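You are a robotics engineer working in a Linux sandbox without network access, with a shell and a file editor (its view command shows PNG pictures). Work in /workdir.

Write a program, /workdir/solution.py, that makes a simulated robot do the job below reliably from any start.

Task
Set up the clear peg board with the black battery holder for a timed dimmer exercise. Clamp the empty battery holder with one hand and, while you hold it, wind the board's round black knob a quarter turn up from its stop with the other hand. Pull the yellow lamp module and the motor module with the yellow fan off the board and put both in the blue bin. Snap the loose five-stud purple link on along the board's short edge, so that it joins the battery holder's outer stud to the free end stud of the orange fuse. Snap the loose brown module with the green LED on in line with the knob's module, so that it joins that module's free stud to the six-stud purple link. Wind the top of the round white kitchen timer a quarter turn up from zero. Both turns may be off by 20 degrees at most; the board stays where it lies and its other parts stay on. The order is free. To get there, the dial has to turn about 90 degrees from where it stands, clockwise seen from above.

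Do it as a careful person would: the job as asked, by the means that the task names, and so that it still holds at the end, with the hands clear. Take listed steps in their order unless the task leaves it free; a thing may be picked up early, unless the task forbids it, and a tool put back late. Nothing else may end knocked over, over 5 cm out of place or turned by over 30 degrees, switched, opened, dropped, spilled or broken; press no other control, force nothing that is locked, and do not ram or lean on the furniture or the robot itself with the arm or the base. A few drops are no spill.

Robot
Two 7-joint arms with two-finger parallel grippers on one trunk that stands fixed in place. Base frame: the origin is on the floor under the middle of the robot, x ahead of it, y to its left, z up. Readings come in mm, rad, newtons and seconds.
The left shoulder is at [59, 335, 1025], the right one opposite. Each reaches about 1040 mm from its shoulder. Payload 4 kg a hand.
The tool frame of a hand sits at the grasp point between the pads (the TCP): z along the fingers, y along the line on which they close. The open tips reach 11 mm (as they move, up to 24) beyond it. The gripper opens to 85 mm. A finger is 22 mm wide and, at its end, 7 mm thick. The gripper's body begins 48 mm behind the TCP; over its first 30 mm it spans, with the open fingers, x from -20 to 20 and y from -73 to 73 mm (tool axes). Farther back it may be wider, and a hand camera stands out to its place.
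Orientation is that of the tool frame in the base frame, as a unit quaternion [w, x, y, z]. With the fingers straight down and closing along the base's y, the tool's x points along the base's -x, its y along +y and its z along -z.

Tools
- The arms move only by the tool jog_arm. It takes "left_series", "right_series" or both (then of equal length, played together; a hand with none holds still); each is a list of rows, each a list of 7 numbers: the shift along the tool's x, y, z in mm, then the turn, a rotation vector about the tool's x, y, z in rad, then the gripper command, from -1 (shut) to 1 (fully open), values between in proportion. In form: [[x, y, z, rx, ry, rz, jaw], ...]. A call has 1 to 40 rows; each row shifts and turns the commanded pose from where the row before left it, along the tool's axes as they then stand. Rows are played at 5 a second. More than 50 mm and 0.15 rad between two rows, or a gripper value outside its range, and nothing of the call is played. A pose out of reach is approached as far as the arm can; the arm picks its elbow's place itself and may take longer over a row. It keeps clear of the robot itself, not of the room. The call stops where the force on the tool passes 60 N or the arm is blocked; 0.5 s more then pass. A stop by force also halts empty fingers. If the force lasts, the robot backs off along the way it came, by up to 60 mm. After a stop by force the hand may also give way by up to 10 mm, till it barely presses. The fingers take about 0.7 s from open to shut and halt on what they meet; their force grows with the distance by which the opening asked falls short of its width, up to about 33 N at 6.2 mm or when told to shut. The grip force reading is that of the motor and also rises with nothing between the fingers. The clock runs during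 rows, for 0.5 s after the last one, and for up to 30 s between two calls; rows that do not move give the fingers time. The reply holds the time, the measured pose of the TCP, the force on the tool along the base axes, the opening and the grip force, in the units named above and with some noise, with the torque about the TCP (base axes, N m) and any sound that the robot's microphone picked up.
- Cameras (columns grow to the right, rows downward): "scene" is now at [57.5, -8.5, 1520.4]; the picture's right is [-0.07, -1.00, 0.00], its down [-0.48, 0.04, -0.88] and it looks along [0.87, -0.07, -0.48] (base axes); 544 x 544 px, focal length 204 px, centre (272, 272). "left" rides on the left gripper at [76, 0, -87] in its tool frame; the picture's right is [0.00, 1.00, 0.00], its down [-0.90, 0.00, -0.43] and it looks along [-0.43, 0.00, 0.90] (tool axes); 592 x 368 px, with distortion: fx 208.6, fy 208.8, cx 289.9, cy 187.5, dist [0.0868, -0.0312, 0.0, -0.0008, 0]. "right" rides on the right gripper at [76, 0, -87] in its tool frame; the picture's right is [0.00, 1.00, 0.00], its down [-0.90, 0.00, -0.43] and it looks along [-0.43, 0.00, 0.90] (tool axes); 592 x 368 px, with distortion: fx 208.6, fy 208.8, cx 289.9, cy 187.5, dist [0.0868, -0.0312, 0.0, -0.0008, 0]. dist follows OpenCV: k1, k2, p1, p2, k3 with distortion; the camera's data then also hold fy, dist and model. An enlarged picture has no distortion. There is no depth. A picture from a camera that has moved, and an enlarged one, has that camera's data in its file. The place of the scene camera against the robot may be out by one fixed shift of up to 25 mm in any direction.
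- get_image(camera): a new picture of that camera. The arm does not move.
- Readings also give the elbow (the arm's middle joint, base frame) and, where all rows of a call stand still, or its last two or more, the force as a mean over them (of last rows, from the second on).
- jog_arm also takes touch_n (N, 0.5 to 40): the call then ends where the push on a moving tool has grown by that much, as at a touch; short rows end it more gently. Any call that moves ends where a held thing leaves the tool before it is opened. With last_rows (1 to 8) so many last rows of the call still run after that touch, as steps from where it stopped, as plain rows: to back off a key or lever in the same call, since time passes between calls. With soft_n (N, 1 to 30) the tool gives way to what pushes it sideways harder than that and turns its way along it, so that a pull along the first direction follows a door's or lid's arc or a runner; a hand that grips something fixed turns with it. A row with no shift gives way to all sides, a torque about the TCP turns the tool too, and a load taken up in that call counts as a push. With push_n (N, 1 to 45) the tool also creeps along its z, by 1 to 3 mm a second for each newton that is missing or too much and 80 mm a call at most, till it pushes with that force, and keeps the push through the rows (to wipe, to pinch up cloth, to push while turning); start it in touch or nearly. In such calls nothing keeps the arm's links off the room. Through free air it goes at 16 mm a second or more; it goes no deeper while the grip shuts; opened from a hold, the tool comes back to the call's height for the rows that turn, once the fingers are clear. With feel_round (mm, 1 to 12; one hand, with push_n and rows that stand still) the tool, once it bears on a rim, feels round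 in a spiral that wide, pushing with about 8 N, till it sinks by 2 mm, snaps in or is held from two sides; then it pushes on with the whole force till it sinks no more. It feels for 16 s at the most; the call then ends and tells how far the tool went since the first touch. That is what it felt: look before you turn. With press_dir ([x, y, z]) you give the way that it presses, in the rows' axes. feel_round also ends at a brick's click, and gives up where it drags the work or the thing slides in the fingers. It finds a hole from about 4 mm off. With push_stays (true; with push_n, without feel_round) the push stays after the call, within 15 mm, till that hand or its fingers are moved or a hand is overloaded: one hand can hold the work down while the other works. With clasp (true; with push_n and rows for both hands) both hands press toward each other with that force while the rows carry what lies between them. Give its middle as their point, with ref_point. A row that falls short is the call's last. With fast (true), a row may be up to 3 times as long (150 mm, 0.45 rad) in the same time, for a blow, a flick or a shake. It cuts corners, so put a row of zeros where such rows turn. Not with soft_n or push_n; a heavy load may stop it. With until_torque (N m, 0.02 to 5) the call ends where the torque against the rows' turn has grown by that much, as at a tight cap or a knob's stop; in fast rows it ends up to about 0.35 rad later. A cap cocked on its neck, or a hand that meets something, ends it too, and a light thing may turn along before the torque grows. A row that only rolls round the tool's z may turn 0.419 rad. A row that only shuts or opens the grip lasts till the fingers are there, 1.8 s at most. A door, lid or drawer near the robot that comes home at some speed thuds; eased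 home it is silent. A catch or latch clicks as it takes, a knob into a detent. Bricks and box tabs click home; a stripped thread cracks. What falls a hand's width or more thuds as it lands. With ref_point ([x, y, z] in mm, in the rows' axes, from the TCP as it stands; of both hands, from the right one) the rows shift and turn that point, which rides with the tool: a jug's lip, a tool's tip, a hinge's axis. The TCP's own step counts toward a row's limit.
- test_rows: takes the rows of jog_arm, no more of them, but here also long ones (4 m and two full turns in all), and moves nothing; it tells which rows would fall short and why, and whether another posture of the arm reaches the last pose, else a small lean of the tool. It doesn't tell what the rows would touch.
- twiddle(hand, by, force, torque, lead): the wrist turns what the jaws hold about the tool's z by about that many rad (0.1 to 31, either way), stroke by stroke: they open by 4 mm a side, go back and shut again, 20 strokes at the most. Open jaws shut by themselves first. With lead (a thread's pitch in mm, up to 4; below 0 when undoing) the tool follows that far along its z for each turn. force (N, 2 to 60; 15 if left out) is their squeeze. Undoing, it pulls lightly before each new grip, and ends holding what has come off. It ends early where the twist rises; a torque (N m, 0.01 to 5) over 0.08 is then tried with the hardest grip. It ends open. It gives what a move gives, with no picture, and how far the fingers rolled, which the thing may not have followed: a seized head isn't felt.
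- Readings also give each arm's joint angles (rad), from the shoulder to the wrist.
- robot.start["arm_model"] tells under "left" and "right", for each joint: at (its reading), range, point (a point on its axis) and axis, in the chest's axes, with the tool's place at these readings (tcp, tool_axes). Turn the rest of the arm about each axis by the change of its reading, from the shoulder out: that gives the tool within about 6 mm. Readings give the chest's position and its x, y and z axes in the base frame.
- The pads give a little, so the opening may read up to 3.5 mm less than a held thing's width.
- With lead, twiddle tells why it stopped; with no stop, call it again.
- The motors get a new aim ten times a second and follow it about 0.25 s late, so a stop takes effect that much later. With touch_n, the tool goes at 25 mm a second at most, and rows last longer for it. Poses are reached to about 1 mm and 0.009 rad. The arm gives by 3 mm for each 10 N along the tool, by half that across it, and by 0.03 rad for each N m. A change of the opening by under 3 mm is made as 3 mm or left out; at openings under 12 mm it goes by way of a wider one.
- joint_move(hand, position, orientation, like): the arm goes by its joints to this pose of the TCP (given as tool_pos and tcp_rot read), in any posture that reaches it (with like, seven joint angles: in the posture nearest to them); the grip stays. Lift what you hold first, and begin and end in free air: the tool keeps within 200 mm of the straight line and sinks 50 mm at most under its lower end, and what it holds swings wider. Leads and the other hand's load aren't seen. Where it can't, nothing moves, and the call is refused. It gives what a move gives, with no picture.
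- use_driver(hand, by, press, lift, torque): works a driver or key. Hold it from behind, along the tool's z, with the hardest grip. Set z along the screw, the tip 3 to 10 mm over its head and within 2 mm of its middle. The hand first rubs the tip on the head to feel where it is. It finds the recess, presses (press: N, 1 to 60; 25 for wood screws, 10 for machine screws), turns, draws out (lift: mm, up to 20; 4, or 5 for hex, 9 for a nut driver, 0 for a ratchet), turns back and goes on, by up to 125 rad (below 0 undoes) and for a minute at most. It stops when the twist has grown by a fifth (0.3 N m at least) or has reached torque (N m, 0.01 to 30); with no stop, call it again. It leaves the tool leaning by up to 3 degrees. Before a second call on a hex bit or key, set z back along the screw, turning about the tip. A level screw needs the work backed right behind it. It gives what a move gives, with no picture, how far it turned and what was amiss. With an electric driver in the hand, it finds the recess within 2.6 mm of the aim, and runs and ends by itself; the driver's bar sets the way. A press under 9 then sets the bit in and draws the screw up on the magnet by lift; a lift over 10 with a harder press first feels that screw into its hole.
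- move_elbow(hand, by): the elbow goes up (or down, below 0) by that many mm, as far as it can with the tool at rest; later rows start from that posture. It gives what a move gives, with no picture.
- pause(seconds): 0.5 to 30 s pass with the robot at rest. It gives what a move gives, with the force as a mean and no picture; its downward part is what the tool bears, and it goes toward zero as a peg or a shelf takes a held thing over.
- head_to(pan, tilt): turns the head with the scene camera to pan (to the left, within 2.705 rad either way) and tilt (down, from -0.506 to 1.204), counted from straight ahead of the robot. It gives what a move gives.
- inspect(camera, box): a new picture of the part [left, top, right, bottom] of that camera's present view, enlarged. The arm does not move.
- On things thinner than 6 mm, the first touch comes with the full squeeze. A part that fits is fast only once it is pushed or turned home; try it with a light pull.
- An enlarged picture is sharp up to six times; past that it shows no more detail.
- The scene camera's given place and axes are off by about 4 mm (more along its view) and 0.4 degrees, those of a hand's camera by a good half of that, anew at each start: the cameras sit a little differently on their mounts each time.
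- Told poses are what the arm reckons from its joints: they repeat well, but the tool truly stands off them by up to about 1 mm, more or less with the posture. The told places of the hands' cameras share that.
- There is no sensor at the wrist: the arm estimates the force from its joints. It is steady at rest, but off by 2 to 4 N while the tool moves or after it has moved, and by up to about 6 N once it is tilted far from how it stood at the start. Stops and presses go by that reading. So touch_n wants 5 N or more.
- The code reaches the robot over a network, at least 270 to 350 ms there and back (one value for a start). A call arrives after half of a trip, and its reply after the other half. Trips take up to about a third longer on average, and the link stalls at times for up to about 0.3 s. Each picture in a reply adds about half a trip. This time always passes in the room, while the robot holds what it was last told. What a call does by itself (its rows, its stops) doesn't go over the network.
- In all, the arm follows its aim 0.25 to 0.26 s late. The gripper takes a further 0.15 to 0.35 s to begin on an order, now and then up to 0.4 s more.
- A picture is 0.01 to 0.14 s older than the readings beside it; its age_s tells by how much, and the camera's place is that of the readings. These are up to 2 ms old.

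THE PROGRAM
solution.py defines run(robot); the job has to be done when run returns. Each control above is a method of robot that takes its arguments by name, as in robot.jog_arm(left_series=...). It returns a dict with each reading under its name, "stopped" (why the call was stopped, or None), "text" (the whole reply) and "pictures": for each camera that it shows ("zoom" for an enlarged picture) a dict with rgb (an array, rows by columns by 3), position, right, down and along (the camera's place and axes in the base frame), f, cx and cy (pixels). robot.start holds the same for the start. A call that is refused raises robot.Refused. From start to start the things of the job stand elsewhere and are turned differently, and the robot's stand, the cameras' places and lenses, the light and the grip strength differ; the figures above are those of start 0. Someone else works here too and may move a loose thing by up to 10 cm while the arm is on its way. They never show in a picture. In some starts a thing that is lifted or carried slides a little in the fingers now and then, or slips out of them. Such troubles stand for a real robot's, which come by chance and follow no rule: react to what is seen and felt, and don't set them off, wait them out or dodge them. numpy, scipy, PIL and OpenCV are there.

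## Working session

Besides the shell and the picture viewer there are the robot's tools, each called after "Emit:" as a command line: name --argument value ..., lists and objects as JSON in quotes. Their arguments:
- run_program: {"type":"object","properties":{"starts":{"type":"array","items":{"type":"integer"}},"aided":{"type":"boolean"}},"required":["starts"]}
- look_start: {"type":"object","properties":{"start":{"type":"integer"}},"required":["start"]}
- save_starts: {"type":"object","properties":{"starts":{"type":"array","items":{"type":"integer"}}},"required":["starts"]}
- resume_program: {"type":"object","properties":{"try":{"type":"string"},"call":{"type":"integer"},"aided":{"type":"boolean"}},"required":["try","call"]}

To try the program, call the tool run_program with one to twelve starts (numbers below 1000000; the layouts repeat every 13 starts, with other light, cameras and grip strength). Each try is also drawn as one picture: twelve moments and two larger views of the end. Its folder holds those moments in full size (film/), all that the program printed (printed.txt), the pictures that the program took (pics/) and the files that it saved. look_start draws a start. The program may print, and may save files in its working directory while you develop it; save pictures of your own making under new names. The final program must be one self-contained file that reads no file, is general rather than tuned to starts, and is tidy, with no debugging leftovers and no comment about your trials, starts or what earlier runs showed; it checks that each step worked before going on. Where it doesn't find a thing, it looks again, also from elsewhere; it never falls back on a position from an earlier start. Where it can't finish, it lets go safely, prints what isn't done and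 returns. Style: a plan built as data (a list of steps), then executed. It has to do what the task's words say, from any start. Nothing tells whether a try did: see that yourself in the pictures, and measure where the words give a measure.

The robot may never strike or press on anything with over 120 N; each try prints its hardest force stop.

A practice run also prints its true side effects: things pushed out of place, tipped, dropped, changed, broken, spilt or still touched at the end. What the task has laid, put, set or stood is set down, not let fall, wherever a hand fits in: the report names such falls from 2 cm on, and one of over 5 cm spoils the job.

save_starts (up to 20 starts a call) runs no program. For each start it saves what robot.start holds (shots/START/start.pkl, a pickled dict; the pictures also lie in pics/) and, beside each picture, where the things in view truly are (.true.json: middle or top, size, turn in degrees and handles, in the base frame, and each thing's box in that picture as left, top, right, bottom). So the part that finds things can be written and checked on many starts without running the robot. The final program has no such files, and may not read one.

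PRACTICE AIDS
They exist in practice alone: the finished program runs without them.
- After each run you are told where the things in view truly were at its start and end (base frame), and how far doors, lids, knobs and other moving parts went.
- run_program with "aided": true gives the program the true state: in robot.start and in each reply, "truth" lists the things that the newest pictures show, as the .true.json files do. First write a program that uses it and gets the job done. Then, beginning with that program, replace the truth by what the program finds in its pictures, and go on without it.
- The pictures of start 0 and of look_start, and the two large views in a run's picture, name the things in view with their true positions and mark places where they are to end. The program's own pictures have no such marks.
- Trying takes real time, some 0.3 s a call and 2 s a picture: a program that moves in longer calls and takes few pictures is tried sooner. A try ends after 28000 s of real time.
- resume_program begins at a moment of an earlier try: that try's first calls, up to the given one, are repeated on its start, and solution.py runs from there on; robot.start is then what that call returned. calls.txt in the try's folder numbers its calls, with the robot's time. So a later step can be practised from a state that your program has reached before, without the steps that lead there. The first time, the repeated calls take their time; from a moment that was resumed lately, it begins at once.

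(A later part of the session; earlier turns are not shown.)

```bash
cd /workdir/dev && cat mk.sh && wc -l *.py && cat e_job.py
```

```text
#!/bin/sh
cd /workdir/dev; cat a_head.py b_arm.py c_vision.py d_bench.py e_job.py "$@" > ../solution.py; python3 -m pyflakes ../solution.py 2>/dev/null; python3 -c "import ast;ast.parse(open('../solution.py').read())"; wc -l ../solution.py
   284 a_head.py
   240 b_arm.py
   105 base.py
    57 binopt.py
   329 c_vision.py
   356 d_bench.py
    49 dbg_collect.py
    26 ds.py
   626 e_job.py
    26 kin0.py
     4 layouts.py
    12 mont.py
   244 old_motion.py
    19 p0_models.py
   244 p1_motion.py
   224 p2_vision.py
    29 rect.py
     7 vt.py
    31 x_clamp.py
     2 y_a.py
    30 y_drop.py
    31 y_drop2.py
    16 y_elbow.py
    20 y_exp.py
     1 y_knob.py
     9 y_lamp.py
    20 y_move.py
    21 y_slip.py
    72 z_debug.py
  3134 total


# ---------------------------------------------------------------- the steps

QUARTER = 90.0
GRIP_LEANS = {LAMP.name: (-36, -22, 0, 20), FAN.name: (-38, -25)}     # the fan's blades bar the others
HOLDER_OPENING, KNOB_OPENING = 67.0, 28.0
KNOB_STROKE = 100.0                               # the longest one
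KNOB_PUSH = 3.0                                   # N, at first
GENTLE = 50.0                                     # the highest cost of a way into the bin that ends in no fall


class Job(Bench):
    """The steps of the job. Each can be begun again from wherever it broke off."""

    def __init__(self, robot):
        super().__init__(robot)
        self.bin_contents, self.bin_spots_used = [], []     # x and y in the bin, and a weight
        self.moved_clear, self.vain_grips = set(), []
        self.vain_presses = 0
        self.dial_turn = 0.0
        self.undone = []

    # ------------------------------------------------------------ getting ready

    def find_things(self):
        self.survey([BOARD, BLUE_BIN, RED_BIN, TIMER], self.overview())
        self.place(BOARD)

    def calibrate_hand(self, index):
        """Learn where a hand's camera sits, from three views of the board and one touch."""
        arm = self.arms[index]
        arm.opening = 85.0
        sightings, places = [], []
        for aside in (-80.0 * arm.side, 80.0 * arm.side, 0.0):
            board = self.place(BOARD)
            self.go(arm, self.vantage(arm, board.pose.at, 250.0, aside=aside))
            view = self.look(arm, board.point(block(-150, 130, -110, 90, 10, 10)))
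            place = self.spot(BOARD, [view], board, (230.0, 230.0))
            place = place and fit_board(view, place, BOARD_STUDS, 7, 30.0)
            if place:
                sightings.append((view.picture, *sight_studs(view, place, BOARD_STUDS, 2.5)))
                places.append(place)
                self.places[BOARD.name] = place
        if len(places) < 2 or max(place.distance(places[0]) for place in places) > 20:
            self.search(BOARD)
            raise Trouble("the views of the board do not agree")
        _, board = adjust(sightings, places[-1], HAND_DOUBT + [50, 50, 30, 20])
        probes = [(stud[2], Pose(board.point(stud), attitude(board.yaw + heading)).backed(fingertip(0)))
                  for stud in PROBE_STUDS for heading in range(0, 360, 90)]
        pose, = easiest(((self.effort(arm, pose, hand_points(40), self.obstacles(BOARD)) + height, pose)
                         for height, pose in probes), BOARD.name)
        arm.opening = 0.0
        self.go(arm, pose.raised(35))
        with arm.visit(pose.raised(-14), 0.0, touch=True) as touched:
            if not touched:
                raise Trouble("the board was not felt where it was seen")
            arm.level = board.z + arm.measured.at[2] - pose.at[2]
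        self.area = WORK_AREA._replace(z=arm.level)
        self.mounts[arm.name], self.places[BOARD.name] = adjust(
            sightings, board._replace(z=arm.level), HAND_DOUBT + [50, 50, 0.01, 20])

    def calibrate_head(self):
        """Learn where the head's camera sits from the measured board, then find all things anew."""
        self.park()
        self.face(0.0)
        board = self.place(BOARD)
        view = self.look(None, board.point(block(-180, 170, -140, 130, 10, 10)))
        seen = self.spot(BOARD, [view], board, (220.0, 220.0))
        seen = seen and fit_board(view, seen, BOARD_STUDS, 6, 30.0)
        if not seen:
            raise Trouble("the head camera cannot make out the board")
        sighting = (view.picture, *sight_studs(view, seen, BOARD_STUDS, 2.5))
        self.mounts["scene"], _ = adjust([sighting], board, HEAD_DOUBT + [0.01] * 4)
        self.survey([BLUE_BIN, RED_BIN, TIMER, LINK, LED], self.overview())

    # ------------------------------------------------------------ taking parts

    def carrier(self, part):
        return next((arm for arm in self.arms if arm.load and arm.load.part is part), None)

    def take(self, arm, part, lying, pose, thinnest=None):
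        """Go in with fingers that are open a little wider than a part, grip it and lift it."""
        pops, opening = self.sounds["pop"], arm.opening
        with arm.visit(pose, opening):
            arm.grip(0.0)
            if not (thinnest or part.width - 3) < arm.width < opening - 6:
                raise Trouble("the fingers did not close on the %s" % part.name)
            arm.load = gripped(part, lying, arm.measured, arm.width)
            self.seated = [other for other in self.seated if other is not part]
            self.places.pop(part.name, None)
            try:
                arm.line(pose.raised(24), 4.0)
            finally:
                self.sounds["pop"] = max(pops, self.sounds["pop"] - 1)    # the part's own sounds do not count
                self.sounds["snap"] = min(self.sounds["snap"], self.sounds["pop"])
        return arm

    def pull_off(self, part):
        """Pull a module off the board, held by one end so that the other can reach deep into the bin."""
        def plan():
            seat, options = self.seat(part), []
            for arm, lean in itertools.product(self.arms, GRIP_LEANS[part.name]):
                height = 1.5 + 0.16 * abs(lean)
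                poses = [Pose(seat.point([0, 27.0 * end, height]), attitude(seat.yaw + 90 * end, lean))
                         .backed(fingertip(part.width)) for end in (1, -1)]
                efforts = [self.effort(arm, pose, hand_points(32), self.obstacles(BOARD)) for pose in poses]
                if not math.isinf(min(efforts)):
                    pose = poses[np.argmin(efforts)]
                    cost = self.way_into_bin(arm, gripped(part, seat.pose, pose, part.width))[0]
                    options.append((0.15 * min(efforts) + cost, arm, pose))
            return easiest(options, part.name)

        arm, pose = self.close_in(BOARD, plan, 32.0)
        return self.take(arm, part, self.seat(part).pose, pose)

    def grips(self, part, lying, pinches, pitches):
        """The ways to grip a loose part: the effort, the hand, its load and its opening."""
        for arm, (point, axis, size, risk, avoid) in itertools.product(self.arms, pinches):
            if abs(lying.axes[2, axis]) > 0.72:
                continue
            heading = bearing(lying.axes[:, axis])
            width, _, depth = np.abs(turn("z", heading).T @ lying.axes) @ size
            points = np.vstack([hand_points(width + 12), hand_points(width)])
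            obstacles = self.obstacles() + [(lying, box) for box in avoid]
            tip = lying.point(point) - UP * 0.3 * depth
            tip[2] = max(tip[2], arm.level + 2)
            for end, pitch in itertools.product((90, -90), pitches):
                options = []
                for lean, lift in itertools.product((0, 4, 8, 12), [0] + [up for up in (3, 6) if 2 * up + 9 < depth]):
                    axes = arm.leaned(attitude(heading + end, pitch), tip, lean)
                    pose = Pose(tip + UP * (lift + 0.15 * math.hypot(lean, pitch)), axes).backed(fingertip(width))
                    tried = sum(np.abs(pose.point(points) - vain.point(points)).max() < 15 for vain in self.vain_grips)
                    options.append((self.effort(arm, pose, points, obstacles) + 2 * lean + 10 * lift + 200 * tried, pose))
                effort, pose = min(options, key=first)
                if effort < math.inf:
                    yield effort + 1.5 * abs(pitch) + risk, arm, gripped(part, lying, pose, size[axis]), width + 12

    def easiest_grip(self, part, lying, then, pinches=None, pitches=(0, 20, -20, 38, -38, 52)):
        """The least effort of a grip, and its hand, pose and opening; `then` tells the effort of going on."""
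        best = (math.inf,)
        for effort, arm, load, opening in sorted(self.grips(part, lying, pinches or part.pinches, pitches), key=first):
            if effort < best[0]:
                best = min(best, (effort + then(arm, load)[0], arm, load.taken, opening), key=first)
        return best

    def pick_fallen(self, part, lying, grip):
        arm, pose, opening = easiest([grip], part.name)
        arm.opening = opening
        self.go(arm, arm.drawn_in(pose.backed(HOVER)))
        try:
            return self.take(arm, part, lying, pose, 3.0)
        except Trouble:
            self.vain_grips.append(pose)
            raise

    def release(self, arm):
        width, arm.load = arm.load.width, None
        arm.grip(width + 9)

    def set_down(self, arm, pose):
        """Lower a held part to a pose of the hand, or as far as it goes, and let go."""
        part, hold, width, _ = arm.load
        self.go(arm, arm.drawn_in(pose.backed(HOVER)))
        with arm.visit(pose.raised(8), width + 9, touch=True) as touched:
            if not touched:
                arm.line(pose.raised(-3), 3.0, touch_n=TOUCH)
            self.release(arm)
        lying = pose.times(hold)
        self.places[part.name] = Place(*lying.at, bearing(lying.axes[:, 0]))

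    def way_to_lay(self, spots, arm, load):
        """The effort of laying a held part on a bare spot, pointing at the robot, and the hand's pose for it.

        A part that is held wrong side up is stood on one end, leaning so that it tips onto its underside.
        Failing that, it is laid down as it was found.
        """
        shape, points, obstacles = np.vstack(load.part.shape), hand_points(load.width + 9), self.obstacles()
        stances = [(abs(tilt), turn("x", tilt)) for tilt in (0, 40, -40, 50, -50, 60, -60, 70, -70)]
        options = []
        for yaw, (risk, axes) in itertools.product(range(0, 360, 30), stances + [(250, load.taken.axes @ load.hold.axes)]):
            lying = Pose(spots[arm].point([0, 0, -(shape @ axes[2]).min()]), axes).turned(yaw)
            pose = lying.times(load.hold.inverse())
            above = lying.point(load.part.shape[0])[:, 2].max() - pose.point([0, 0, fingertip(load.width)])[2]
            risk += 10 * max(0.0, above - 25) + 60 * abs(lying.axes[1, 1])      # a long end would tip onto the hand
            options.append((self.effort(arm, pose, points, obstacles) + risk, pose))
        return min(options, key=first)

    def move_clear(self, part, lying=None):
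        """Lay a part on a bare spot of the bench; unless it is held, take it in whatever grip can be had."""
        arm = self.carrier(part)
        way = partial(self.way_to_lay, self.bare_spots(arm.load.taken.at if arm else lying.at))
        arm = arm or self.pick_fallen(part, lying, self.easiest_grip(part, lying, way))
        self.set_down(arm, *easiest([way(arm, arm.load)], "bench"))
        self.astray[part.name] = self.places.pop(part.name)
        self.moved_clear.add(part.name)

    # ------------------------------------------------------------ into the bin

    def look_into_bin(self, arm=None):
        """Measure the bin, and note the spots of its floor on which something lies; the yellow things are tall."""
        view = self.locate(BLUE_BIN, arm)
        floor = sheet(self.place(BLUE_BIN), 56.0, 96.0, BIN_FLOOR + 7, 8.0)
        rgb, inside = view.sample(floor)
        fits = colours(rgb)
        taken = (fits["blue"] < 0.2) & (rgb.max(axis=-1) > 40) & (inside > 0)
        spots = self.place(BLUE_BIN).local(floor[taken])[:, :2]
        self.bin_contents = np.column_stack([spots, 0.02 + 0.1 * fits["yellow"][taken]]).tolist()

    def way_into_bin(self, arm, load):
        """The cost of the gentlest way to set a held part down in the bin, its outer pose and its inner."""
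        bin_, hold = self.place(BLUE_BIN), load.hold
        held = hold.point(np.vstack(load.part.shape))
        points = np.vstack([held, hand_points(load.width + 9)])
        shoulder = bin_.local(arm.shoulder)
        spots = np.reshape(self.bin_contents + self.bin_spots_used, (-1, 3))

        def poses(x, y, heading, pitch, slant, fall):
            axes = (Rotation.from_euler("z", heading[:, None], degrees=True).as_matrix() @ DOWNWARD
                    @ Rotation.from_euler("y", pitch[:, None], degrees=True).as_matrix())
            inner = np.column_stack([x, y, BIN_FLOOR + fall - (axes[:, 2] @ held.T).min(axis=1)])
            back = -axes[:, :, 1][:, [1, 0]] * [-1, 1] * np.tan(np.radians(slant))[:, None]
            outer = inner + np.column_stack([back, np.ones(len(x))]) * (BIN_RIM + 15 - BIN_FLOOR - fall)[:, None]
            return axes, outer, inner

        def breach(axes, outer, inner):
            cloud, worst = points @ axes.transpose(0, 2, 1), np.zeros(len(axes))
            for at in np.linspace(outer, inner, 9):
                span = np.linalg.norm(at - HAND * axes[:, :, 2] - shoulder, axis=1)
                worst = np.maximum.reduce([worst, 6 - room_in_bin(cloud + at[:, None]), span - STRETCH + 4])
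            return worst

        def cost(values):
            axes, outer, inner = poses(*values)
            lying = (held @ axes.transpose(0, 2, 1) + inner[:, None])[:, :, None]
            apart = np.linalg.norm(lying[..., :2] - spots[:, :2], axis=-1) + 0.12 * lying[..., 2]
            crowding = np.maximum(16 - apart.min(axis=1), 0) @ spots[:, 2]
            sink = (axes @ hold.point([0, 0, 12]) + inner)[:, 2] - 12 - BIN_FLOOR
            return 0.5 * (sink + values[-1]) + 3 * np.maximum(sink - 38, 0) + crowding + 20 * breach(axes, outer, inner)

        ahead = bearing(-shoulder)
        bounds = [(-55, 55), (-100, 85), (ahead - 60, ahead + 60), (-10, 55), (0, 55), (0, 90)]
        best = least_of(cost, [bounds] * 4, 10, 90)
        way = poses(*best.x[:, None])
        axes, outer, inner = (array[0] for array in way)
        return (best.fun if breach(*way)[0] < 4 else math.inf,
                bin_.pose.times(Pose(outer, axes)), bin_.pose.times(Pose(inner, axes)))

    def lower_into_bin(self, arm):
        part, hold, width, _ = arm.load
        for _ in range(3):
            expected = self.place(BLUE_BIN)
            outer, inner = easiest([self.way_into_bin(arm, arm.load)], "floor of the bin")
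            self.carry_low(arm, outer.at)
            self.go(arm, outer)
            if not self.measure(arm, BLUE_BIN):
                self.look_into_bin(arm)
            elif self.place(BLUE_BIN).distance(expected) < 5:
< truncated lines 292-362 >
...         if stroke:
                push += 1.6 * float(np.clip(1 - (turned - before) / stroke, 0.0, 1.0))
            stroke = float(np.clip(1.12 * (QUARTER - turned), -KNOB_STROKE, KNOB_STROKE))
            start = Pose(top, axes).turned(max(stroke, 0.0)).backed(fingertip(0))
            arm.grip(0.0)
            arm.line(start.raised(4))
            if not arm.line(start.raised(-4), 1.0, touch_n=TOUCH):
                raise Trouble("the knob was not felt where it was seen")
            count = math.ceil(abs(stroke) / 7.5)
            arm.push(push)
            arm.push(push, [[0.0, 0.0, 0.0, 0.0, 0.0, math.radians(stroke) / count, -1.0]] * count)
            arm.line(arm.pose.raised(10), 3.0)
            arm.pose = arm.measured
        raise Trouble("the knob stands at %.0f degrees" % turned)

    def two_hand_poses(self):
        """The hand that clamps the holder and its pose, and the pose in which the other ends on the knob."""
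        board, obstacles, options = self.place(BOARD), self.obstacles(BOARD), []
        for clamp, winder in (self.arms, self.arms[::-1]):
            grips = [(pitch, Pose(board.point(HOLDER), attitude(board.yaw + 90 * end, pitch)).backed(fingertip(HOLDER_WIDTH)))
                     for end in (1, -1) for pitch in range(-24, 25, 8)]
            grips = [(self.effort(clamp, pose, hand_points(HOLDER_OPENING), obstacles) + abs(pitch), pose)
                     for pitch, pose in grips]
            for heading in range(0, 360, 30):
                last = Pose(board.point(KNOB), attitude(heading)).backed(fingertip(0))
                sweep = [last.turned(angle) for angle in np.linspace(0.0, KNOB_STROKE, 4)]
                effort = max(self.effort(winder, pose, hand_points(KNOB_OPENING), obstacles) for pose in sweep)
                if math.isinf(effort) or not winder.reaches(*sweep):
                    continue
                for grip_effort, grip in grips:
                    if grip_effort < math.inf:
                        room = winder.gap_to(clamp, grip, sweep + [sweep[-1].backed(HOVER)])
                        options.append((effort + grip_effort + 2 * max(0.0, 70 - room) if room > 12 else math.inf,
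                                        clamp, grip, last))
        return easiest(options, "battery holder and the knob at once")

    @contextmanager
    def clamping(self, arm):
        """Hold the battery holder, about which the open fingers stand."""
        loose = self.loose
        try:
            arm.grip(HOLDER_WIDTH + 0.2, HOLDER_WIDTH - 3)
            if abs(arm.width - HOLDER_WIDTH) > 2:
                raise Trouble("the fingers did not close on the battery holder")
            if self.loose > loose:
                raise Trouble("the battery holder has come loose")
            yield
        finally:
            arm.grip(HOLDER_OPENING)

    def wind_knob(self):
        """Both hands go in before the clamp shuts, since an arm on its way shakes the other."""
        self.press_loose_parts()
        clamp, *poses = self.two_hand_poses()
        winder = self.other(clamp)
        grip, last = (self.place(BOARD).pose.inverse().times(pose) for pose in poses)
        _, grip = self.close_in(BOARD, lambda: (clamp, self.place(BOARD).pose.times(grip)), HOLDER_OPENING)
        last = self.place(BOARD)._replace(z=winder.level).pose.times(last)
        winder.opening = KNOB_OPENING
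        with clamp.visit(grip, HOLDER_OPENING):
            try:
                self.go(winder, last.turned(KNOB_STROKE).backed(HOVER), alone=False)
                with winder.visit(last.turned(KNOB_STROKE).raised(8), KNOB_OPENING), self.clamping(clamp):
                    self.turn_knob(winder, last.axes)
            finally:
                self.park(winder)

    # ------------------------------------------------------------ pressing

    def press(self, arm, pose):
        """Push down with shut fingers, harder each time, until something snaps. True if it did."""
        snaps = self.sounds["snap"]
        arm.grip(0.0)
        with arm.visit(pose.raised(4), 0.0):
            touched = arm.line(pose.raised(-6), 1.0, touch_n=TOUCH)
            for force in (14, 18, 24, 30) if touched else ():
                arm.push(force)
                if self.sounds["snap"] > snaps:
                    return True
        return False

    def way_to_press(self, point, yaw):
        """The hand, and its pose with shut fingers on a point, their broad side along `yaw`."""
        options = []
        for arm, end, lean in itertools.product(self.arms, (0, 180), (0, 3, 6, 10, 15)):
            pose = Pose(point + UP * 0.15 * lean, arm.leaned(attitude(yaw + end), point, lean)).backed(fingertip(0))
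            effort = self.effort(arm, pose, hand_points(0), self.obstacles(BOARD))
            options.append((effort + 8 * lean + 0.05 * np.linalg.norm(point - arm.pose.at), arm, pose))
        return easiest(options, BOARD.name)

    @property
    def loose(self):
        """How many more parts were heard to pop off than to snap on, apart from those that were meant to."""
        return self.sounds["pop"] - self.sounds["snap"]

    def press_loose_parts(self):
        """Press the parts that the hands may have strained, one by one, until none is loose."""
        added = [(*part.seat, UPPER_LEVEL + PLATE + 2) for part in (LINK, LED) if self.is_seated(part)]
        for spot in added + PRESS_SPOTS:
            if self.loose > 0 and self.vain_presses < 2 * len(PRESS_SPOTS):     # the board creeps under each
                self.vain_presses += not self.press(*self.close_in(BOARD, lambda: self.way_to_press(
                    self.place(BOARD).point(spot), self.place(BOARD).yaw), 0.0))

    def secure_parts(self):
        self.press_loose_parts()
        if self.loose > 0:
            raise Trouble("a part was heard to come loose and does not snap back")

    # ------------------------------------------------------------ snapping parts on

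    def way_onto(self, place, arm, load):
        """The effort of laying a held part on a place, and the hand's pose for it."""
        poses = [place.child(0, 0, 0, end).pose.times(load.hold.inverse()) for end in (0, 180)]
        points = hand_points(load.width + 9)
        return min(((self.effort(arm, pose, points, self.obstacles(BOARD)), pose) for pose in poses), key=first)

    def off_seat(self, part):
        """How far the farther end stud of a part is from the stud that it belongs on."""
        ends = [place.point(part.studs[[0, -1]])[:, :2] for place in (self.place(part), self.seat(part))]
        return cdist(*ends).min(axis=1).max()

    def off_hold(self, arm):
        """How far the camera sees a held part's studs from where they should be: it may have slid."""
        part, lying = arm.load.part, arm.measured.times(arm.load.hold)
        view = self.look(arm, lying.point(block(-25, 25, -70, 70, 0, PLATE)))
        errors = stud_errors(view, lying, *sight_studs(view, lying, part.studs, 10.0))
        agree = len(errors) >= min(len(part.studs), 4) and np.ptp(errors, axis=0).max() < 3
        return np.append(errors.mean(axis=0), 0.0) if agree else np.zeros(3)

    def lay_on_seat(self, arm):
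        part, _, width, taken = arm.load
        _, pose = self.close_in(BOARD, lambda: (arm, *easiest(
            [self.way_onto(self.seat(part), arm, arm.load)], "place of the " + part.name)), 0.0)
        pose = Pose(pose.at - self.off_hold(arm), pose.axes)
        with arm.visit(pose.raised(7), width + 9, touch=True) as touched:
            if not touched:
                arm.pose = arm.measured
                arm.line(pose.raised(-2), 3.0, touch_n=TOUCH)
                self.places[part.name] = self.seat(part)
                self.release(arm)
        if arm.load:
            self.set_down(arm, taken)
            raise Trouble("the %s met something above its studs" % part.name)

    def grip_for_seat(self, part, place):
        """The easiest grip near the middle of a part that lies flat."""
        pinches = [pinch for pinch in part.pinches if pinch.risk < 20]
        return self.easiest_grip(part, place.pose, partial(self.way_onto, self.seat(part)), pinches, (0, 15, -15))

    def pick_up(self, part):
        arm, pose = self.close_in(
            part, lambda: easiest([self.grip_for_seat(part, self.place(part))], part.name)[:2], part.width + 12)
        self.take(arm, part, self.place(part).pose, pose)

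    def lay_flat(self, part):
        """Bring a part that has gone astray to lie free on the bench, top side up."""
        if self.carrier(part):
            self.move_clear(part)
        for _ in range(5):
            lying = self.find_fallen(part, self.astray[part.name])
            if not lying:
                raise Trouble("the %s is nowhere to be seen" % part.name)
            place = Place(*lying.at[:2], self.area.z, bearing(lying.axes[:, 0]))
            free = gap(place.point(part.shape[0]), self.obstacles()) > 3
            if lying.axes[2, 2] > 0.9 and free and self.grip_for_seat(part, place)[0] < math.inf:
                self.places[part.name] = place
                del self.astray[part.name]
                return
            self.move_clear(part, lying)
        raise Trouble("the %s does not come to lie top side up" % part.name)

    def press_home(self, part):
        def plan():
            place = self.place(part)
            return self.way_to_press(place.point([0, 0, STUD_TOP if part is LINK else PLATE]), place.yaw + 90)

        arm, pose = self.close_in(part, plan, part.width + 12)
        self.measure(arm, BOARD)
        if self.off_seat(part) > 3:
            raise Trouble("the %s does not lie on its studs" % part.name)
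        if not self.press(arm, pose):
            raise Trouble("the %s did not snap" % part.name)
        self.seated.append(part)
        self.sounds["snap"] -= 1

    def snap_on(self, part):
        try:
            if part.name in self.astray:
                self.lay_flat(part)
            if not self.carrier(part):
                self.pick_up(part)
            self.lay_on_seat(self.carrier(part))
            self.press_home(part)
        except Trouble:
            if part.name in self.places:
                self.astray.setdefault(part.name, self.places[part.name])
            raise

    # ------------------------------------------------------------ the timer

    def read_scale(self):
        self.face(0.0)
        view = self.look(None, self.place(TIMER).point(block(-45, 45, -45, 45, 20, 70)))
        return dial_scale(view, fit_outline([view], "white", DIAL_SHAPE, [self.place(TIMER)], 3.0)[1])

    def turn_dial(self, angle):
        """One stroke: grip the dial alone and turn it, pressing the timer's base onto the bench."""
        pivot = np.array([-5.0, 0.0, fingertip(2 * DIAL_RADIUS)])

        def plan():
            point, obstacles, options = self.place(TIMER).point([0, 0, DIAL_GRIP]), self.obstacles(TIMER), []
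            for arm, pitch, aside in itertools.product(self.arms, range(0, 41, 5), range(-90, 91, 15)):
                turns = [attitude(arm.outward(point) + aside + angle * share, pitch) for share in (0.5, 0.0, -0.5)]
                sweep = [Pose(point - axes @ pivot, axes) for axes in turns]
                effort = max(self.effort(arm, pose, hand_points(80), obstacles) for pose in sweep)
                options.append((effort + 0.5 * pitch + 0.02 * np.linalg.norm(point - arm.pose.at), arm, sweep[0]))
            return easiest(options, TIMER.name)

        arm, pose = self.close_in(TIMER, plan, 80.0)
        before = self.read_scale()
        down = -UP @ pose.axes
        press = turn("y", math.degrees(math.atan2(down[0], down[2])) / 3) @ down
        with arm.visit(pose, 80.0):
            arm.grip(0.0)
            if abs(arm.width - 2 * DIAL_RADIUS) > 3:
                raise Trouble("the fingers did not close on the dial")
            count = math.ceil(abs(angle) / 3)
            rows = [[0.0, 0.0, 0.0, *map(float, down * math.radians(angle) / count), -1.0]] * count
            arm.push(12, press_dir=press.tolist())
            arm.push(12, rows + arm.rows([arm.pose] * 2), press_dir=press.tolist(), ref_point=pivot.tolist())
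            arm.grip(80.0)
            arm.line(arm.drawn_in(arm.pose.backed(45)))
        self.measure(arm, TIMER)
        turned = dial_shift(before, self.read_scale(), angle + 6)
        self.dial_turn += angle if turned is None else turned

    def wind_timer(self):
        """Wind in short strokes, a little past the mark, since the dial runs back."""
        for _ in range(7):
            missing = QUARTER + 6 - self.dial_turn
            if missing < 7:
                return
            self.turn_dial(min(missing, 33.0))
        raise Trouble("the dial has turned only %.0f degrees" % self.dial_turn)

    # ------------------------------------------------------------ the end

    def let_go(self):
        """Put back whatever is still held, and take the hands away."""
        for arm in self.arms:
            if arm.load:
                self.set_down(arm, arm.load.taken)
        self.park()


Step = namedtuple("Step", "text action arguments needed")

PLAN = [
    Step("find the things", Job.find_things, (), True),
    Step("calibrate the left hand", Job.calibrate_hand, (0,), True),
    Step("calibrate the right hand", Job.calibrate_hand, (1,), True),
    Step("calibrate the head camera", Job.calibrate_head, (), False),
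    Step("note what else is yellow", Job.note_other_yellow, (), False),
    Step("put the lamp module in the blue bin", Job.stow, (LAMP,), False),
    Step("put the fan module in the blue bin", Job.stow, (FAN,), False),
    Step("clamp the holder and wind the knob", Job.wind_knob, (), False),
    Step("see that the board's own parts are fast", Job.secure_parts, (), False),
    Step("snap on the five-stud link", Job.snap_on, (LINK,), False),
    Step("snap on the LED module", Job.snap_on, (LED,), False),
    Step("see that all parts are fast", Job.secure_parts, (), False),
    Step("wind the timer", Job.wind_timer, (), False),
    Step("take the hands clear", Job.let_go, (), False),
]
ATTEMPTS = 7


def attempt(job, step):
    """Carry out a step; after trouble, take stock and begin it again. True if it worked."""
    for again in range(ATTEMPTS):
        try:
            if again:
                job.take_stock()
            step.action(job, *step.arguments)
            return True
        except (Trouble, job.robot.Refused, ValueError, cv2.error) as trouble:
            print("%s: %s" % (step.text, trouble))
    return False


def run(robot):
    job = Job(robot)
    for index, step in enumerate(PLAN):
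        if not attempt(job, step):
            attempt(job, PLAN[-1])
            job.undone += [later.text for later in PLAN[index:-1]] if step.needed else [step.text]
            if step.needed:
                break
    print("Not done: " + "; ".join(job.undone) if job.undone else "All steps are done.")
```

```bash
cd /workdir/dev && sed -n 212,295p e_job.py
```

```text
        bin_, hold = self.place(BLUE_BIN), load.hold
        held = hold.point(np.vstack(load.part.shape))
        points = np.vstack([held, hand_points(load.width + 9)])
        shoulder = bin_.local(arm.shoulder)
        spots = np.reshape(self.bin_contents + self.bin_spots_used, (-1, 3))

        def poses(x, y, heading, pitch, slant, fall):
            axes = (Rotation.from_euler("z", heading[:, None], degrees=True).as_matrix() @ DOWNWARD
                    @ Rotation.from_euler("y", pitch[:, None], degrees=True).as_matrix())
            inner = np.column_stack([x, y, BIN_FLOOR + fall - (axes[:, 2] @ held.T).min(axis=1)])
            back = -axes[:, :, 1][:, [1, 0]] * [-1, 1] * np.tan(np.radians(slant))[:, None]
            outer = inner + np.column_stack([back, np.ones(len(x))]) * (BIN_RIM + 15 - BIN_FLOOR - fall)[:, None]
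            return axes, outer, inner

        def breach(axes, outer, inner):
            cloud, worst = points @ axes.transpose(0, 2, 1), np.zeros(len(axes))
            for at in np.linspace(outer, inner, 9):
                span = np.linalg.norm(at - HAND * axes[:, :, 2] - shoulder, axis=1)
                worst = np.maximum.reduce([worst, 6 - room_in_bin(cloud + at[:, None]), span - STRETCH + 4])
            return worst

        def cost(values):
            axes, outer, inner = poses(*values)
            lying = (held @ axes.transpose(0, 2, 1) + inner[:, None])[:, :, None]
            apart = np.linalg.norm(lying[..., :2] - spots[:, :2], axis=-1) + 0.12 * lying[..., 2]
            crowding = np.maximum(16 - apart.min(axis=1), 0) @ spots[:, 2]
            sink = (axes @ hold.point([0, 0, 12]) + inner)[:, 2] - 12 - BIN_FLOOR
            return 0.5 * (sink + values[-1]) + 3 * np.maximum(sink - 38, 0) + crowding + 20 * breach(axes, outer, inner)

        ahead = bearing(-shoulder)
        bounds = [(-55, 55), (-100, 85), (ahead - 60, ahead + 60), (-10, 55), (0, 55), (0, 90)]
        best = least_of(cost, [bounds] * 4, 10, 90)
        way = poses(*best.x[:, None])
        axes, outer, inner = (array[0] for array in way)
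        return (best.fun if breach(*way)[0] < 4 else math.inf,
                bin_.pose.times(Pose(outer, axes)), bin_.pose.times(Pose(inner, axes)))

    def lower_into_bin(self, arm):
        part, hold, width, _ = arm.load
        for _ in range(3):
            expected = self.place(BLUE_BIN)
            outer, inner = easiest([self.way_into_bin(arm, arm.load)], "floor of the bin")
            self.carry_low(arm, outer.at)
            self.go(arm, outer)
            if not self.measure(arm, BLUE_BIN):
                self.look_into_bin(arm)
            elif self.place(BLUE_BIN).distance(expected) < 5:
                break
        else:
            raise Trouble("the bin is never where it was last seen")
        held = self.place(BLUE_BIN).local(inner.times(hold).point(np.vstack(part.shape)))
        self.bin_spots_used.append([*held[np.argsort(held[:, 2])[:2], :2].mean(axis=0), 1.0])
        with arm.visit(Pose(inner.at + 0.12 * (outer.at - inner.at), inner.axes), width + 9):
            arm.line(inner.raised(-3), 3.0, touch_n=TOUCH)
            self.release(arm)

    def by_bin(self, point, margin):
        return np.all(np.abs(self.place(BLUE_BIN).local(point[:3])[:2]) < np.add([67, 108], margin))

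    def retrieve(self, part):
        """Pick up a module that fell outside the bin, in a grip with which it can be set down in the bin."""
        def gently(arm, load):
            cost = self.way_into_bin(arm, load)[0]
            return [cost if cost < GENTLE or part.name in self.moved_clear else math.inf]

        lost = self.astray.get(part.name, self.place(BLUE_BIN))
        lying = self.find_fallen(part, lost)
        if not lying and not self.by_bin(lost, 80):
            raise Trouble("the %s is nowhere to be seen" % part.name)
        if lying and not self.by_bin(lying.at, 0):
            grip = self.easiest_grip(part, lying, gently)
            if math.isinf(grip[0]):
                self.move_clear(part, lying)
                raise Trouble("the %s lay awkwardly and was moved clear" % part.name)
            self.pick_fallen(part, lying, grip)
        elif self.astray.pop(part.name, None):
            self.undone.append("set the %s down: it fell at the bin and is not seen outside it" % part.name)

    def stow(self, part):
        """Put a module in the bin, from its seat or from wherever it has fallen."""
        if self.is_seated(part):
            self.look_into_bin()
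            self.pull_off(part)
        elif not self.carrier(part):
```

```bash
cd /workdir/dev && cat d_bench.py
```

```text
# ---------------------------------------------------------------- knowing the bench

HOVER = 70.0                                      # a hand looks from this far before it goes in
FREE_HEIGHT, CARRY_HEIGHT = 170.0, 72.0           # least heights of travel over the bench
FALL_HALF = (260.0, 260.0)                        # how far a part that falls may bounce
CAMERA = np.array([76.0, 0.0, -87.0])             # in the tool frame
HAND_DOUBT = [2.5, 2.5, 5.0, 0.25, 0.25, 0.25]    # how far a camera's mount may be out
HEAD_DOUBT = [20.0, 20.0, 20.0, 0.4, 0.4, 0.4]


def slant(pose, place):
    """How far from the vertical a hand's camera sees a place."""
    ray = pose.point(CAMERA) - place.pose.at
    return math.degrees(math.atan2(math.hypot(*ray[:2]), ray[2]))


class Bench:
    """Where things are, how to find them again, and moves that keep clear of them."""

    def __init__(self, robot):
        self.robot = robot
        self.sounds = Counter()
        self.astray = {}                          # near where a part is that may not lie flat
        self.arms = [Arm(robot, name, self.sounds, self.astray) for name in ("left", "right")]
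        self.wide = dict(robot.start["pictures"])
        self.first_poses = {arm.name: arm.pose for arm in self.arms}
        self.mounts = {camera: np.zeros(6) for camera in ("left", "right", "scene")}
        self.gains = {camera: white_balance(picture["rgb"]) for camera, picture in self.wide.items()}
        self.pan = None
        self.area = WORK_AREA
        self.places = {}
        self.seated = [LAMP, FAN]
        self.other_yellow = []

    # ------------------------------------------------------------ seeing

    def place(self, thing):
        if thing.name not in self.places:
            self.search(thing)
        return self.places[thing.name]

    def seat(self, part):
        return self.place(BOARD).child(*part.seat, UPPER_LEVEL)

    def is_seated(self, part):
        return any(part is other for other in self.seated)

    def face(self, pan):
        if pan != self.pan:
            self.robot.head_to(pan=pan, tilt=0.8)
            self.wide["scene"] = self.robot.get_image(camera="scene")["pictures"]["scene"]
            self.pan = pan

    def look(self, arm, points):
        """An enlarged view of the points from a hand's camera or, with no arm, from the head."""
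        camera = arm.name if arm else "scene"
        if arm:
            points = self.first_poses[camera].point(arm.measured.local(points))
        size = np.array(self.wide[camera]["rgb"].shape[1::-1], float)
        at = np.clip(View(self.wide[camera], self.mounts[camera]).pixels(points), 0, size)
        half = size / 2 * np.clip(1.05 * (np.ptp(at, axis=0) / size).max(), 1 / 6, 1.0)
        middle = np.clip((at.min(axis=0) + at.max(axis=0)) / 2, half, size - half)
        reply = self.robot.inspect(camera=camera, box=[*map(float, middle - half), *map(float, middle + half)])
        picture = reply["pictures"]["zoom"]
        return View(dict(picture, rgb=(picture["rgb"] * self.gains[camera]).astype(np.float32)), self.mounts[camera])

    def overview(self, pan=0.0):
        """Views of the whole work area from the head, with both arms out of the way."""
        self.park()
        self.face(pan)
        return [self.look(None, self.area.point(block(x0, x1, y - 240, y + 240, 0, top)))
                for x0, x1, top in ((-390, -100, 40), (-150, 380, BIN_RIM)) for y in (-430, 0, 430)]

    def lookouts(self):
        """Sets of views of the work area, each from somewhere else."""
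        for pan in (0.0, 0.3, -0.3):
            yield self.overview(pan)
        for arm in self.arms:
            for x, y in ((-170, 0), (-170, 250), (100, 250), (100, 0)):
                point = self.area.point([x, y * arm.side, 0])
                self.go(arm, self.vantage(arm, point, 330.0, 35.0))
                yield [self.look(arm, point + block(-300, 300, -400, 400, 0, 0))]

    def masked(self, thing, views):
        """The views without the known things that could be mistaken for this one."""
        def known(*shapes):
            return [(self.places[other.name], shape) for other, shape in shapes if other.name in self.places]

        if not isinstance(thing, Part):
            return views
        things = known((BLUE_BIN, [BIN_MOUTH]), (RED_BIN, [block(-78, 78, -120, 120, 0, BIN_RIM)]))
        if thing is LINK:
            things += known((BOARD, BOARD_LINKS))
        if thing is not FAN and self.is_seated(FAN):
            things += [(self.seat(FAN), [rings([(40, 25), (40, 45)], 12)])]
        if thing.pattern is YELLOW_SPOT:
            things += self.other_yellow
        pale = known((BOARD, BOARD_MODULES), (TIMER, TIMER.shape + DIAL_SHAPE))
        return [view.without(things).without(pale, "white") for view in views]

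    def note_other_yellow(self):
        """Note what is yellow beside the board, so that it is never taken for a module that fell."""
        board = [(self.place(BOARD), [block(-150, 150, -110, 110, 0, 60)])]
        points = sheet(self.area, 500.0, 900.0, 0.0, 10.0)
        rgb, seen = mosaic([view.without(board) for view in self.overview()], points)
        yellow = cv2.morphologyEx(np.uint8(colours(rgb)["yellow"] * seen > 0.5), cv2.MORPH_OPEN, np.ones((2, 2)))
        count, labels = cv2.connectedComponents(cv2.dilate(yellow, np.ones((7, 7))))
        self.other_yellow = [(self.area, [self.area.local(points[labels == label])]) for label in range(1, count)]

    def bare_spots(self, near):
        """For each arm, a place of the bench with nothing on it, close to a point and to the robot's middle."""
        flat = [(self.places[thing.name], thing.shape) for thing in (BOARD, LINK, LED) if thing.name in self.places]
        points = sheet(self.area.child(-110, 0, 0), 170.0, 560.0, 0.0, 5.0)
        rgb, seen = mosaic([view.without(flat) for view in self.overview()], points)
        wood = cv2.medianBlur(np.uint8(colours(rgb)["wood"] * seen > 0.3), 3)
        room = 5.0 * cv2.distanceTransform(np.pad(wood, 1), cv2.DIST_L2, 5)[1:-1, 1:-1].ravel()
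        points = points.reshape(-1, 3)
        cost = np.linalg.norm(points - near, axis=1) + np.abs(points[:, 1]) + 8 * np.maximum(85 - room, 0)
        reaches = [np.linalg.norm(points - arm.shoulder, axis=1) for arm in self.arms]
        return {arm: Place(*points[np.argmin(cost + 8 * np.maximum(reach - 650, 0))], 0.0)
                for arm, reach in zip(self.arms, reaches)}

    def spot(self, thing, views, around, half, pattern=None):
        """The rough place of a thing in some views, or None."""
        pattern = pattern or thing.pattern
        score, place = find(self.masked(thing, views), pattern, around, half)
        if score < pattern.least:
            return None
        if thing.shape is BIN_SHAPE:
            views = sorted(views, key=lambda view: np.count_nonzero(view.outline(place, BIN_SHAPE, 0.2)))[-2:]
            starts = [place._replace(yaw=yaw) for yaw in range(0, 360, 45)]
            score, place = fit_outline(views, pattern.patches[0][0], BIN_SHAPE, starts, 24.0)
            return place if score > 0.3 else None
        return place._replace(yaw=0.0) if thing is TIMER else place

    def survey(self, things, views, beyond=0.0):
        """Note the things that the views show, if they lie `beyond` their known place. True if all are known."""
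        for thing in things:
            place, known = self.spot(thing, views, self.area, WORK_HALF), self.places.get(thing.name)
            if place and (not known or place.distance(known) >= beyond):
                self.places[thing.name] = place
        return all(thing.name in self.places for thing in things)

    def take_stock(self):
        """With the arms at home, see whether anything has been moved."""
        self.survey([BOARD, BLUE_BIN, TIMER], self.overview(), 12.0)

    def search(self, thing):
        self.places.pop(thing.name, None)
        if not any(self.survey([thing], views) for views in self.lookouts()):
            raise Trouble("the %s is nowhere to be seen" % thing.name)

    def board_studs(self):
        """The board's studs that no loose part covers."""
        board, studs = self.place(BOARD), BOARD_STUDS
        for part in (LINK, LED):
            if part.name in self.places:
                covers = board.local(self.places[part.name].point(part.studs))
                studs = studs[cdist(studs[:, :2], covers[:, :2]).min(axis=1) > 12]
        return studs

    def over_board(self, place):
        return np.all(np.abs(self.place(BOARD).local(place.pose.at)[:2]) < [140, 98])

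    def fit_part(self, view, part, rough, level):
        """A loose part's place from its studs. On the board its height has to be measured too."""
        height, doubt = (level + UPPER_LEVEL, 10.0) if self.over_board(rough) else (level, 0.1)
        top = view.meet(view.pixels(rough.point([0, 0, PLATE])), height + PLATE)
        yaw = self.place(part).yaw + wrap(2 * (rough.yaw - self.place(part).yaw)) / 2
        return fit_studs(view, [Place(*top[:2], height, yaw)], part.studs, min(len(part.studs), 4), doubt)

    def measure(self, arm, thing):
        """Measure a thing with the hand's camera from where it is. The view, or None if it isn't there."""
        last = self.place(thing)._replace(z=arm.level)
        reach = np.abs(np.vstack(thing.shape)[:, :2]).max()
        margin = 15.0 if thing is BOARD else 45.0
        view = self.look(arm, np.vstack([last.point(np.vstack(thing.shape)) + shift
                                         for shift in block(-margin, margin, -margin, margin, 0, 0)]))
        if thing is BLUE_BIN:
            score, place = fit_outline([view], "blue", BIN_SHAPE, [last, last._replace(yaw=last.yaw + 180)], 16.0)
            place = place if score > 0.4 else None
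        else:
            place = self.spot(thing, [view], last, (reach + 90.0,) * 2)
        if place and thing is TIMER:
            score, place = fit_outline([view], "white", DIAL_SHAPE, [place], 6.0)
            place = place if score > 0.55 else None
        elif place and thing is BOARD:
            place = fit_board(view, place, self.board_studs(), 5)
        elif place and isinstance(thing, Part):
            place = self.fit_part(view, thing, place, arm.level)
        elif isinstance(thing, Part) and self.over_board(last):     # glare may hide its colour
            place = self.fit_part(view, thing, self.place(thing), arm.level)
            place = place if place and place.z > arm.level + UPPER_LEVEL - 3 else None
        if not place:
            return None
        self.places[thing.name] = place
        return view

    def vantage(self, arm, point, distance, pitch=0.0, aside=0.0):
        """A pose in free air from which the hand's camera has a point in view, clear of the fingers."""
        axes = attitude(arm.outward(point) + aside, pitch)
        for farther in range(0, 200, 20):
            pose = arm.drawn_in(Pose(point - axes @ (CAMERA + (distance + farther) * turn("y", -17)[:, 2]), axes))
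            if gap(pose.point(arm.body()), self.obstacles()) > 15:
                break
        return pose

    def nearest(self, place):
        return min(self.arms, key=lambda arm: np.linalg.norm(arm.shoulder - place.pose.at))

    def locate(self, thing, arm=None):
        """Measure the board or the bin from above, searching for it if it has gone."""
        arm = arm or self.nearest(self.place(thing))
        for aside in (0.0, 40.0, -40.0):
            if thing is BOARD:
                pose = self.vantage(arm, self.place(thing).pose.at, 250.0, aside=aside)
            else:
                pose = self.vantage(arm, self.place(thing).point([0, 0, 60]), 290.0, 42.0, aside / 2)
            self.go(arm, pose)
            view = self.measure(arm, thing)
            if view:
                return view
            self.search(thing)
        raise Trouble("the %s cannot be made out from close by" % thing.name)

    def views_around(self, place):
        """Views of a place from the head and, from three sides, from a hand."""
        arm, middle = self.nearest(place), place.point([0, 0, 15])
        box = middle + block(-100, 100, -100, 100, -15, 35)
        self.park()
        self.face(0.0)
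        views = [self.look(None, box)]
        arm.opening = 85.0
        for pitch, aside in ((-20, 80 * arm.side), (15, 0), (-20, -80 * arm.side)):
            self.go(arm, self.vantage(arm, middle, 260.0, pitch, aside))
            views.append(self.look(arm, box))
        return [view for view in views if view.sample([[middle]])[1].min() > 10]

    def find_fallen(self, part, around):
        """The pose of a part that fell near a place, or None if it is not seen outside the bins.

        The longer the search finds nothing better, the weaker a fit may be.
        """
        best = 0.0, None
        for looks, views in enumerate(self.lookouts()):
            for pattern in [part.pattern] + ([] if part is LINK else [PALE_UNDERSIDE]):
                rough = self.spot(part, views, around._replace(z=self.area.z), FALL_HALF, pattern)
                close = self.views_around(rough) if rough else []
                if len(close) >= 3:
                    best = max(best, fit_pose(self.masked(part, close), part, rough), key=first)
                if best[0] > max(0.3, 0.42 - 0.03 * looks):
                    return best[1]
        return None

    # ------------------------------------------------------------ moving

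    def obstacles(self, *ignored):
        """The boxes that stand on the bench, each with its place."""
        boxes = [(self.places[thing.name], box) for thing in (BOARD, BLUE_BIN, RED_BIN, TIMER, LAMP, FAN)
                 if thing.name in self.places and not any(thing is other for other in ignored) for box in thing.shape]
        if BOARD.name in self.places and not any(BOARD is other for other in ignored):
            boxes += [(self.seat(part), box) for part in self.seated for box in part.shape]
        return boxes

    def other(self, arm):
        return self.arms[arm is self.arms[0]]

    def go(self, arm, goal, alone=True):
        """Take a hand to a pose in free air, no higher than the things on the way demand."""
        other = self.other(arm)
        if alone:
            self.park(other)
        body, obstacles = arm.body(), self.obstacles()

        def room(poses):
            points = np.vstack([pose.point(body) for pose in poses])
            return min(gap(points, obstacles), points[:, 2].min() - arm.level, arm.gap_to(other, other.pose, poses))

        needed = min(12.0, room([arm.pose, goal]) - 1)
        near = np.linalg.norm((goal.at - arm.pose.at)[:2]) < 110
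        lowest = CARRY_HEIGHT if arm.load or near else FREE_HEIGHT
        for height in arm.level + np.arange(lowest, 280.0, 15.0):
            poses = arm.route(goal, height)
            if room(poses) >= needed:
                arm.follow(poses)
                arm.pose = arm.measured
                return
        raise Trouble("the %s arm has no free way" % arm.name)

    def carry_low(self, arm, goal):
        """Carry a part toward a point without raising it, as far as the way is free: it has less far to fall."""
        way = between(arm.pose, Pose(np.append(goal[:2], arm.pose.at[2]), arm.pose.axes), 30.0)
        body, obstacles, walls = arm.body(), self.obstacles(), self.obstacles(BOARD, TIMER)
        arm.follow(list(itertools.takewhile(lambda pose: arm.reaches(pose) and gap(pose.point(body), obstacles) > 10
                                            and gap(pose.point(body), walls) > 50, way)))

    def park(self, *arms):
        """Take the hands home, and undo the twist that reaches leave in the upper arm."""
        for arm in arms or self.arms:
            if np.linalg.norm(arm.pose.at - arm.home.at) > 10:
                try:
                    self.go(arm, arm.home, alone=False)
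                except OutOfReach:
                    if arm.pose.at[2] < arm.level + BIN_RIM:
                        raise
                if np.linalg.norm(arm.pose.at - arm.home.at) > 10 or abs(arm.reading[arm.name + "_joint angles"][2]) > 0.35:
                    arm.untwist()

    def effort(self, arm, pose, points, obstacles):
        """How awkward it is for a hand to go in to a pose; infinite where it cannot."""
        way = [pose.backed(distance) for distance in np.linspace(HOVER, 0.0, 5)]
        reserve = 0.12 * (fingertip(0) - points[:, 2]) - 1.5      # over the bench, the more the farther back
        if not arm.reaches(*way) or np.any(pose.point(points)[:, 2] < arm.level + reserve):
            return math.inf
        room = gap(np.vstack([step.point(points) for step in way]), obstacles)
        elbow, _, roll = np.abs(arm.bends(pose))
        strain = 3 * roll + 40 * max(0.0, roll - 2.3) + 10 * max(0.0, 0.7 - elbow)
        return math.inf if room < 1.5 else strain + 3 * max(0.0, 15 - room)

    def close_in(self, thing, plan, opening):
        """Hover before the pose that `plan` picks and measure the thing there, until it stays put.

        Returns the arm and the pose, corrected by the measurement.
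        """
        for _ in range(4):
            expected = self.place(thing)
            arm, pose = plan()
            if not arm.load:
                arm.opening = opening
            hovers = [arm.drawn_in(Pose(pose.point([x, 0, z]), pose.axes)) for x, z in ((0, -HOVER), (-35, -HOVER - 20))]
            vantages = [self.vantage(arm, expected.pose.at, 250.0, *way) for way in ((0, 0), (35, 30), (10, -60))]
            for viewpoint in [hover for hover in hovers if slant(hover, expected) < 50] + vantages:
                self.go(arm, viewpoint)
                if self.measure(arm, thing):
                    break
            else:
                self.search(thing)
                continue
            found = self.place(thing)
            if found.distance(expected) < 8 and abs(wrap(found.yaw - expected.yaw)) < 5:
                pose = found.pose.times(expected.pose.inverse()).times(pose)
                if viewpoint is not hovers[0]:
                    self.go(arm, hovers[0])
                arm.line(arm.drawn_in(pose.backed(HOVER - 20)))
                return arm, pose
        raise Trouble("the %s is never where it was last seen" % thing.name)


def easiest(options, what):
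    """Of options that begin with their effort, the rest of the easiest."""
    best = min(options, key=first, default=[math.inf])
    if math.isinf(best[0]):
        raise Trouble("no hand can get at the %s" % what)
    return best[1:]
```

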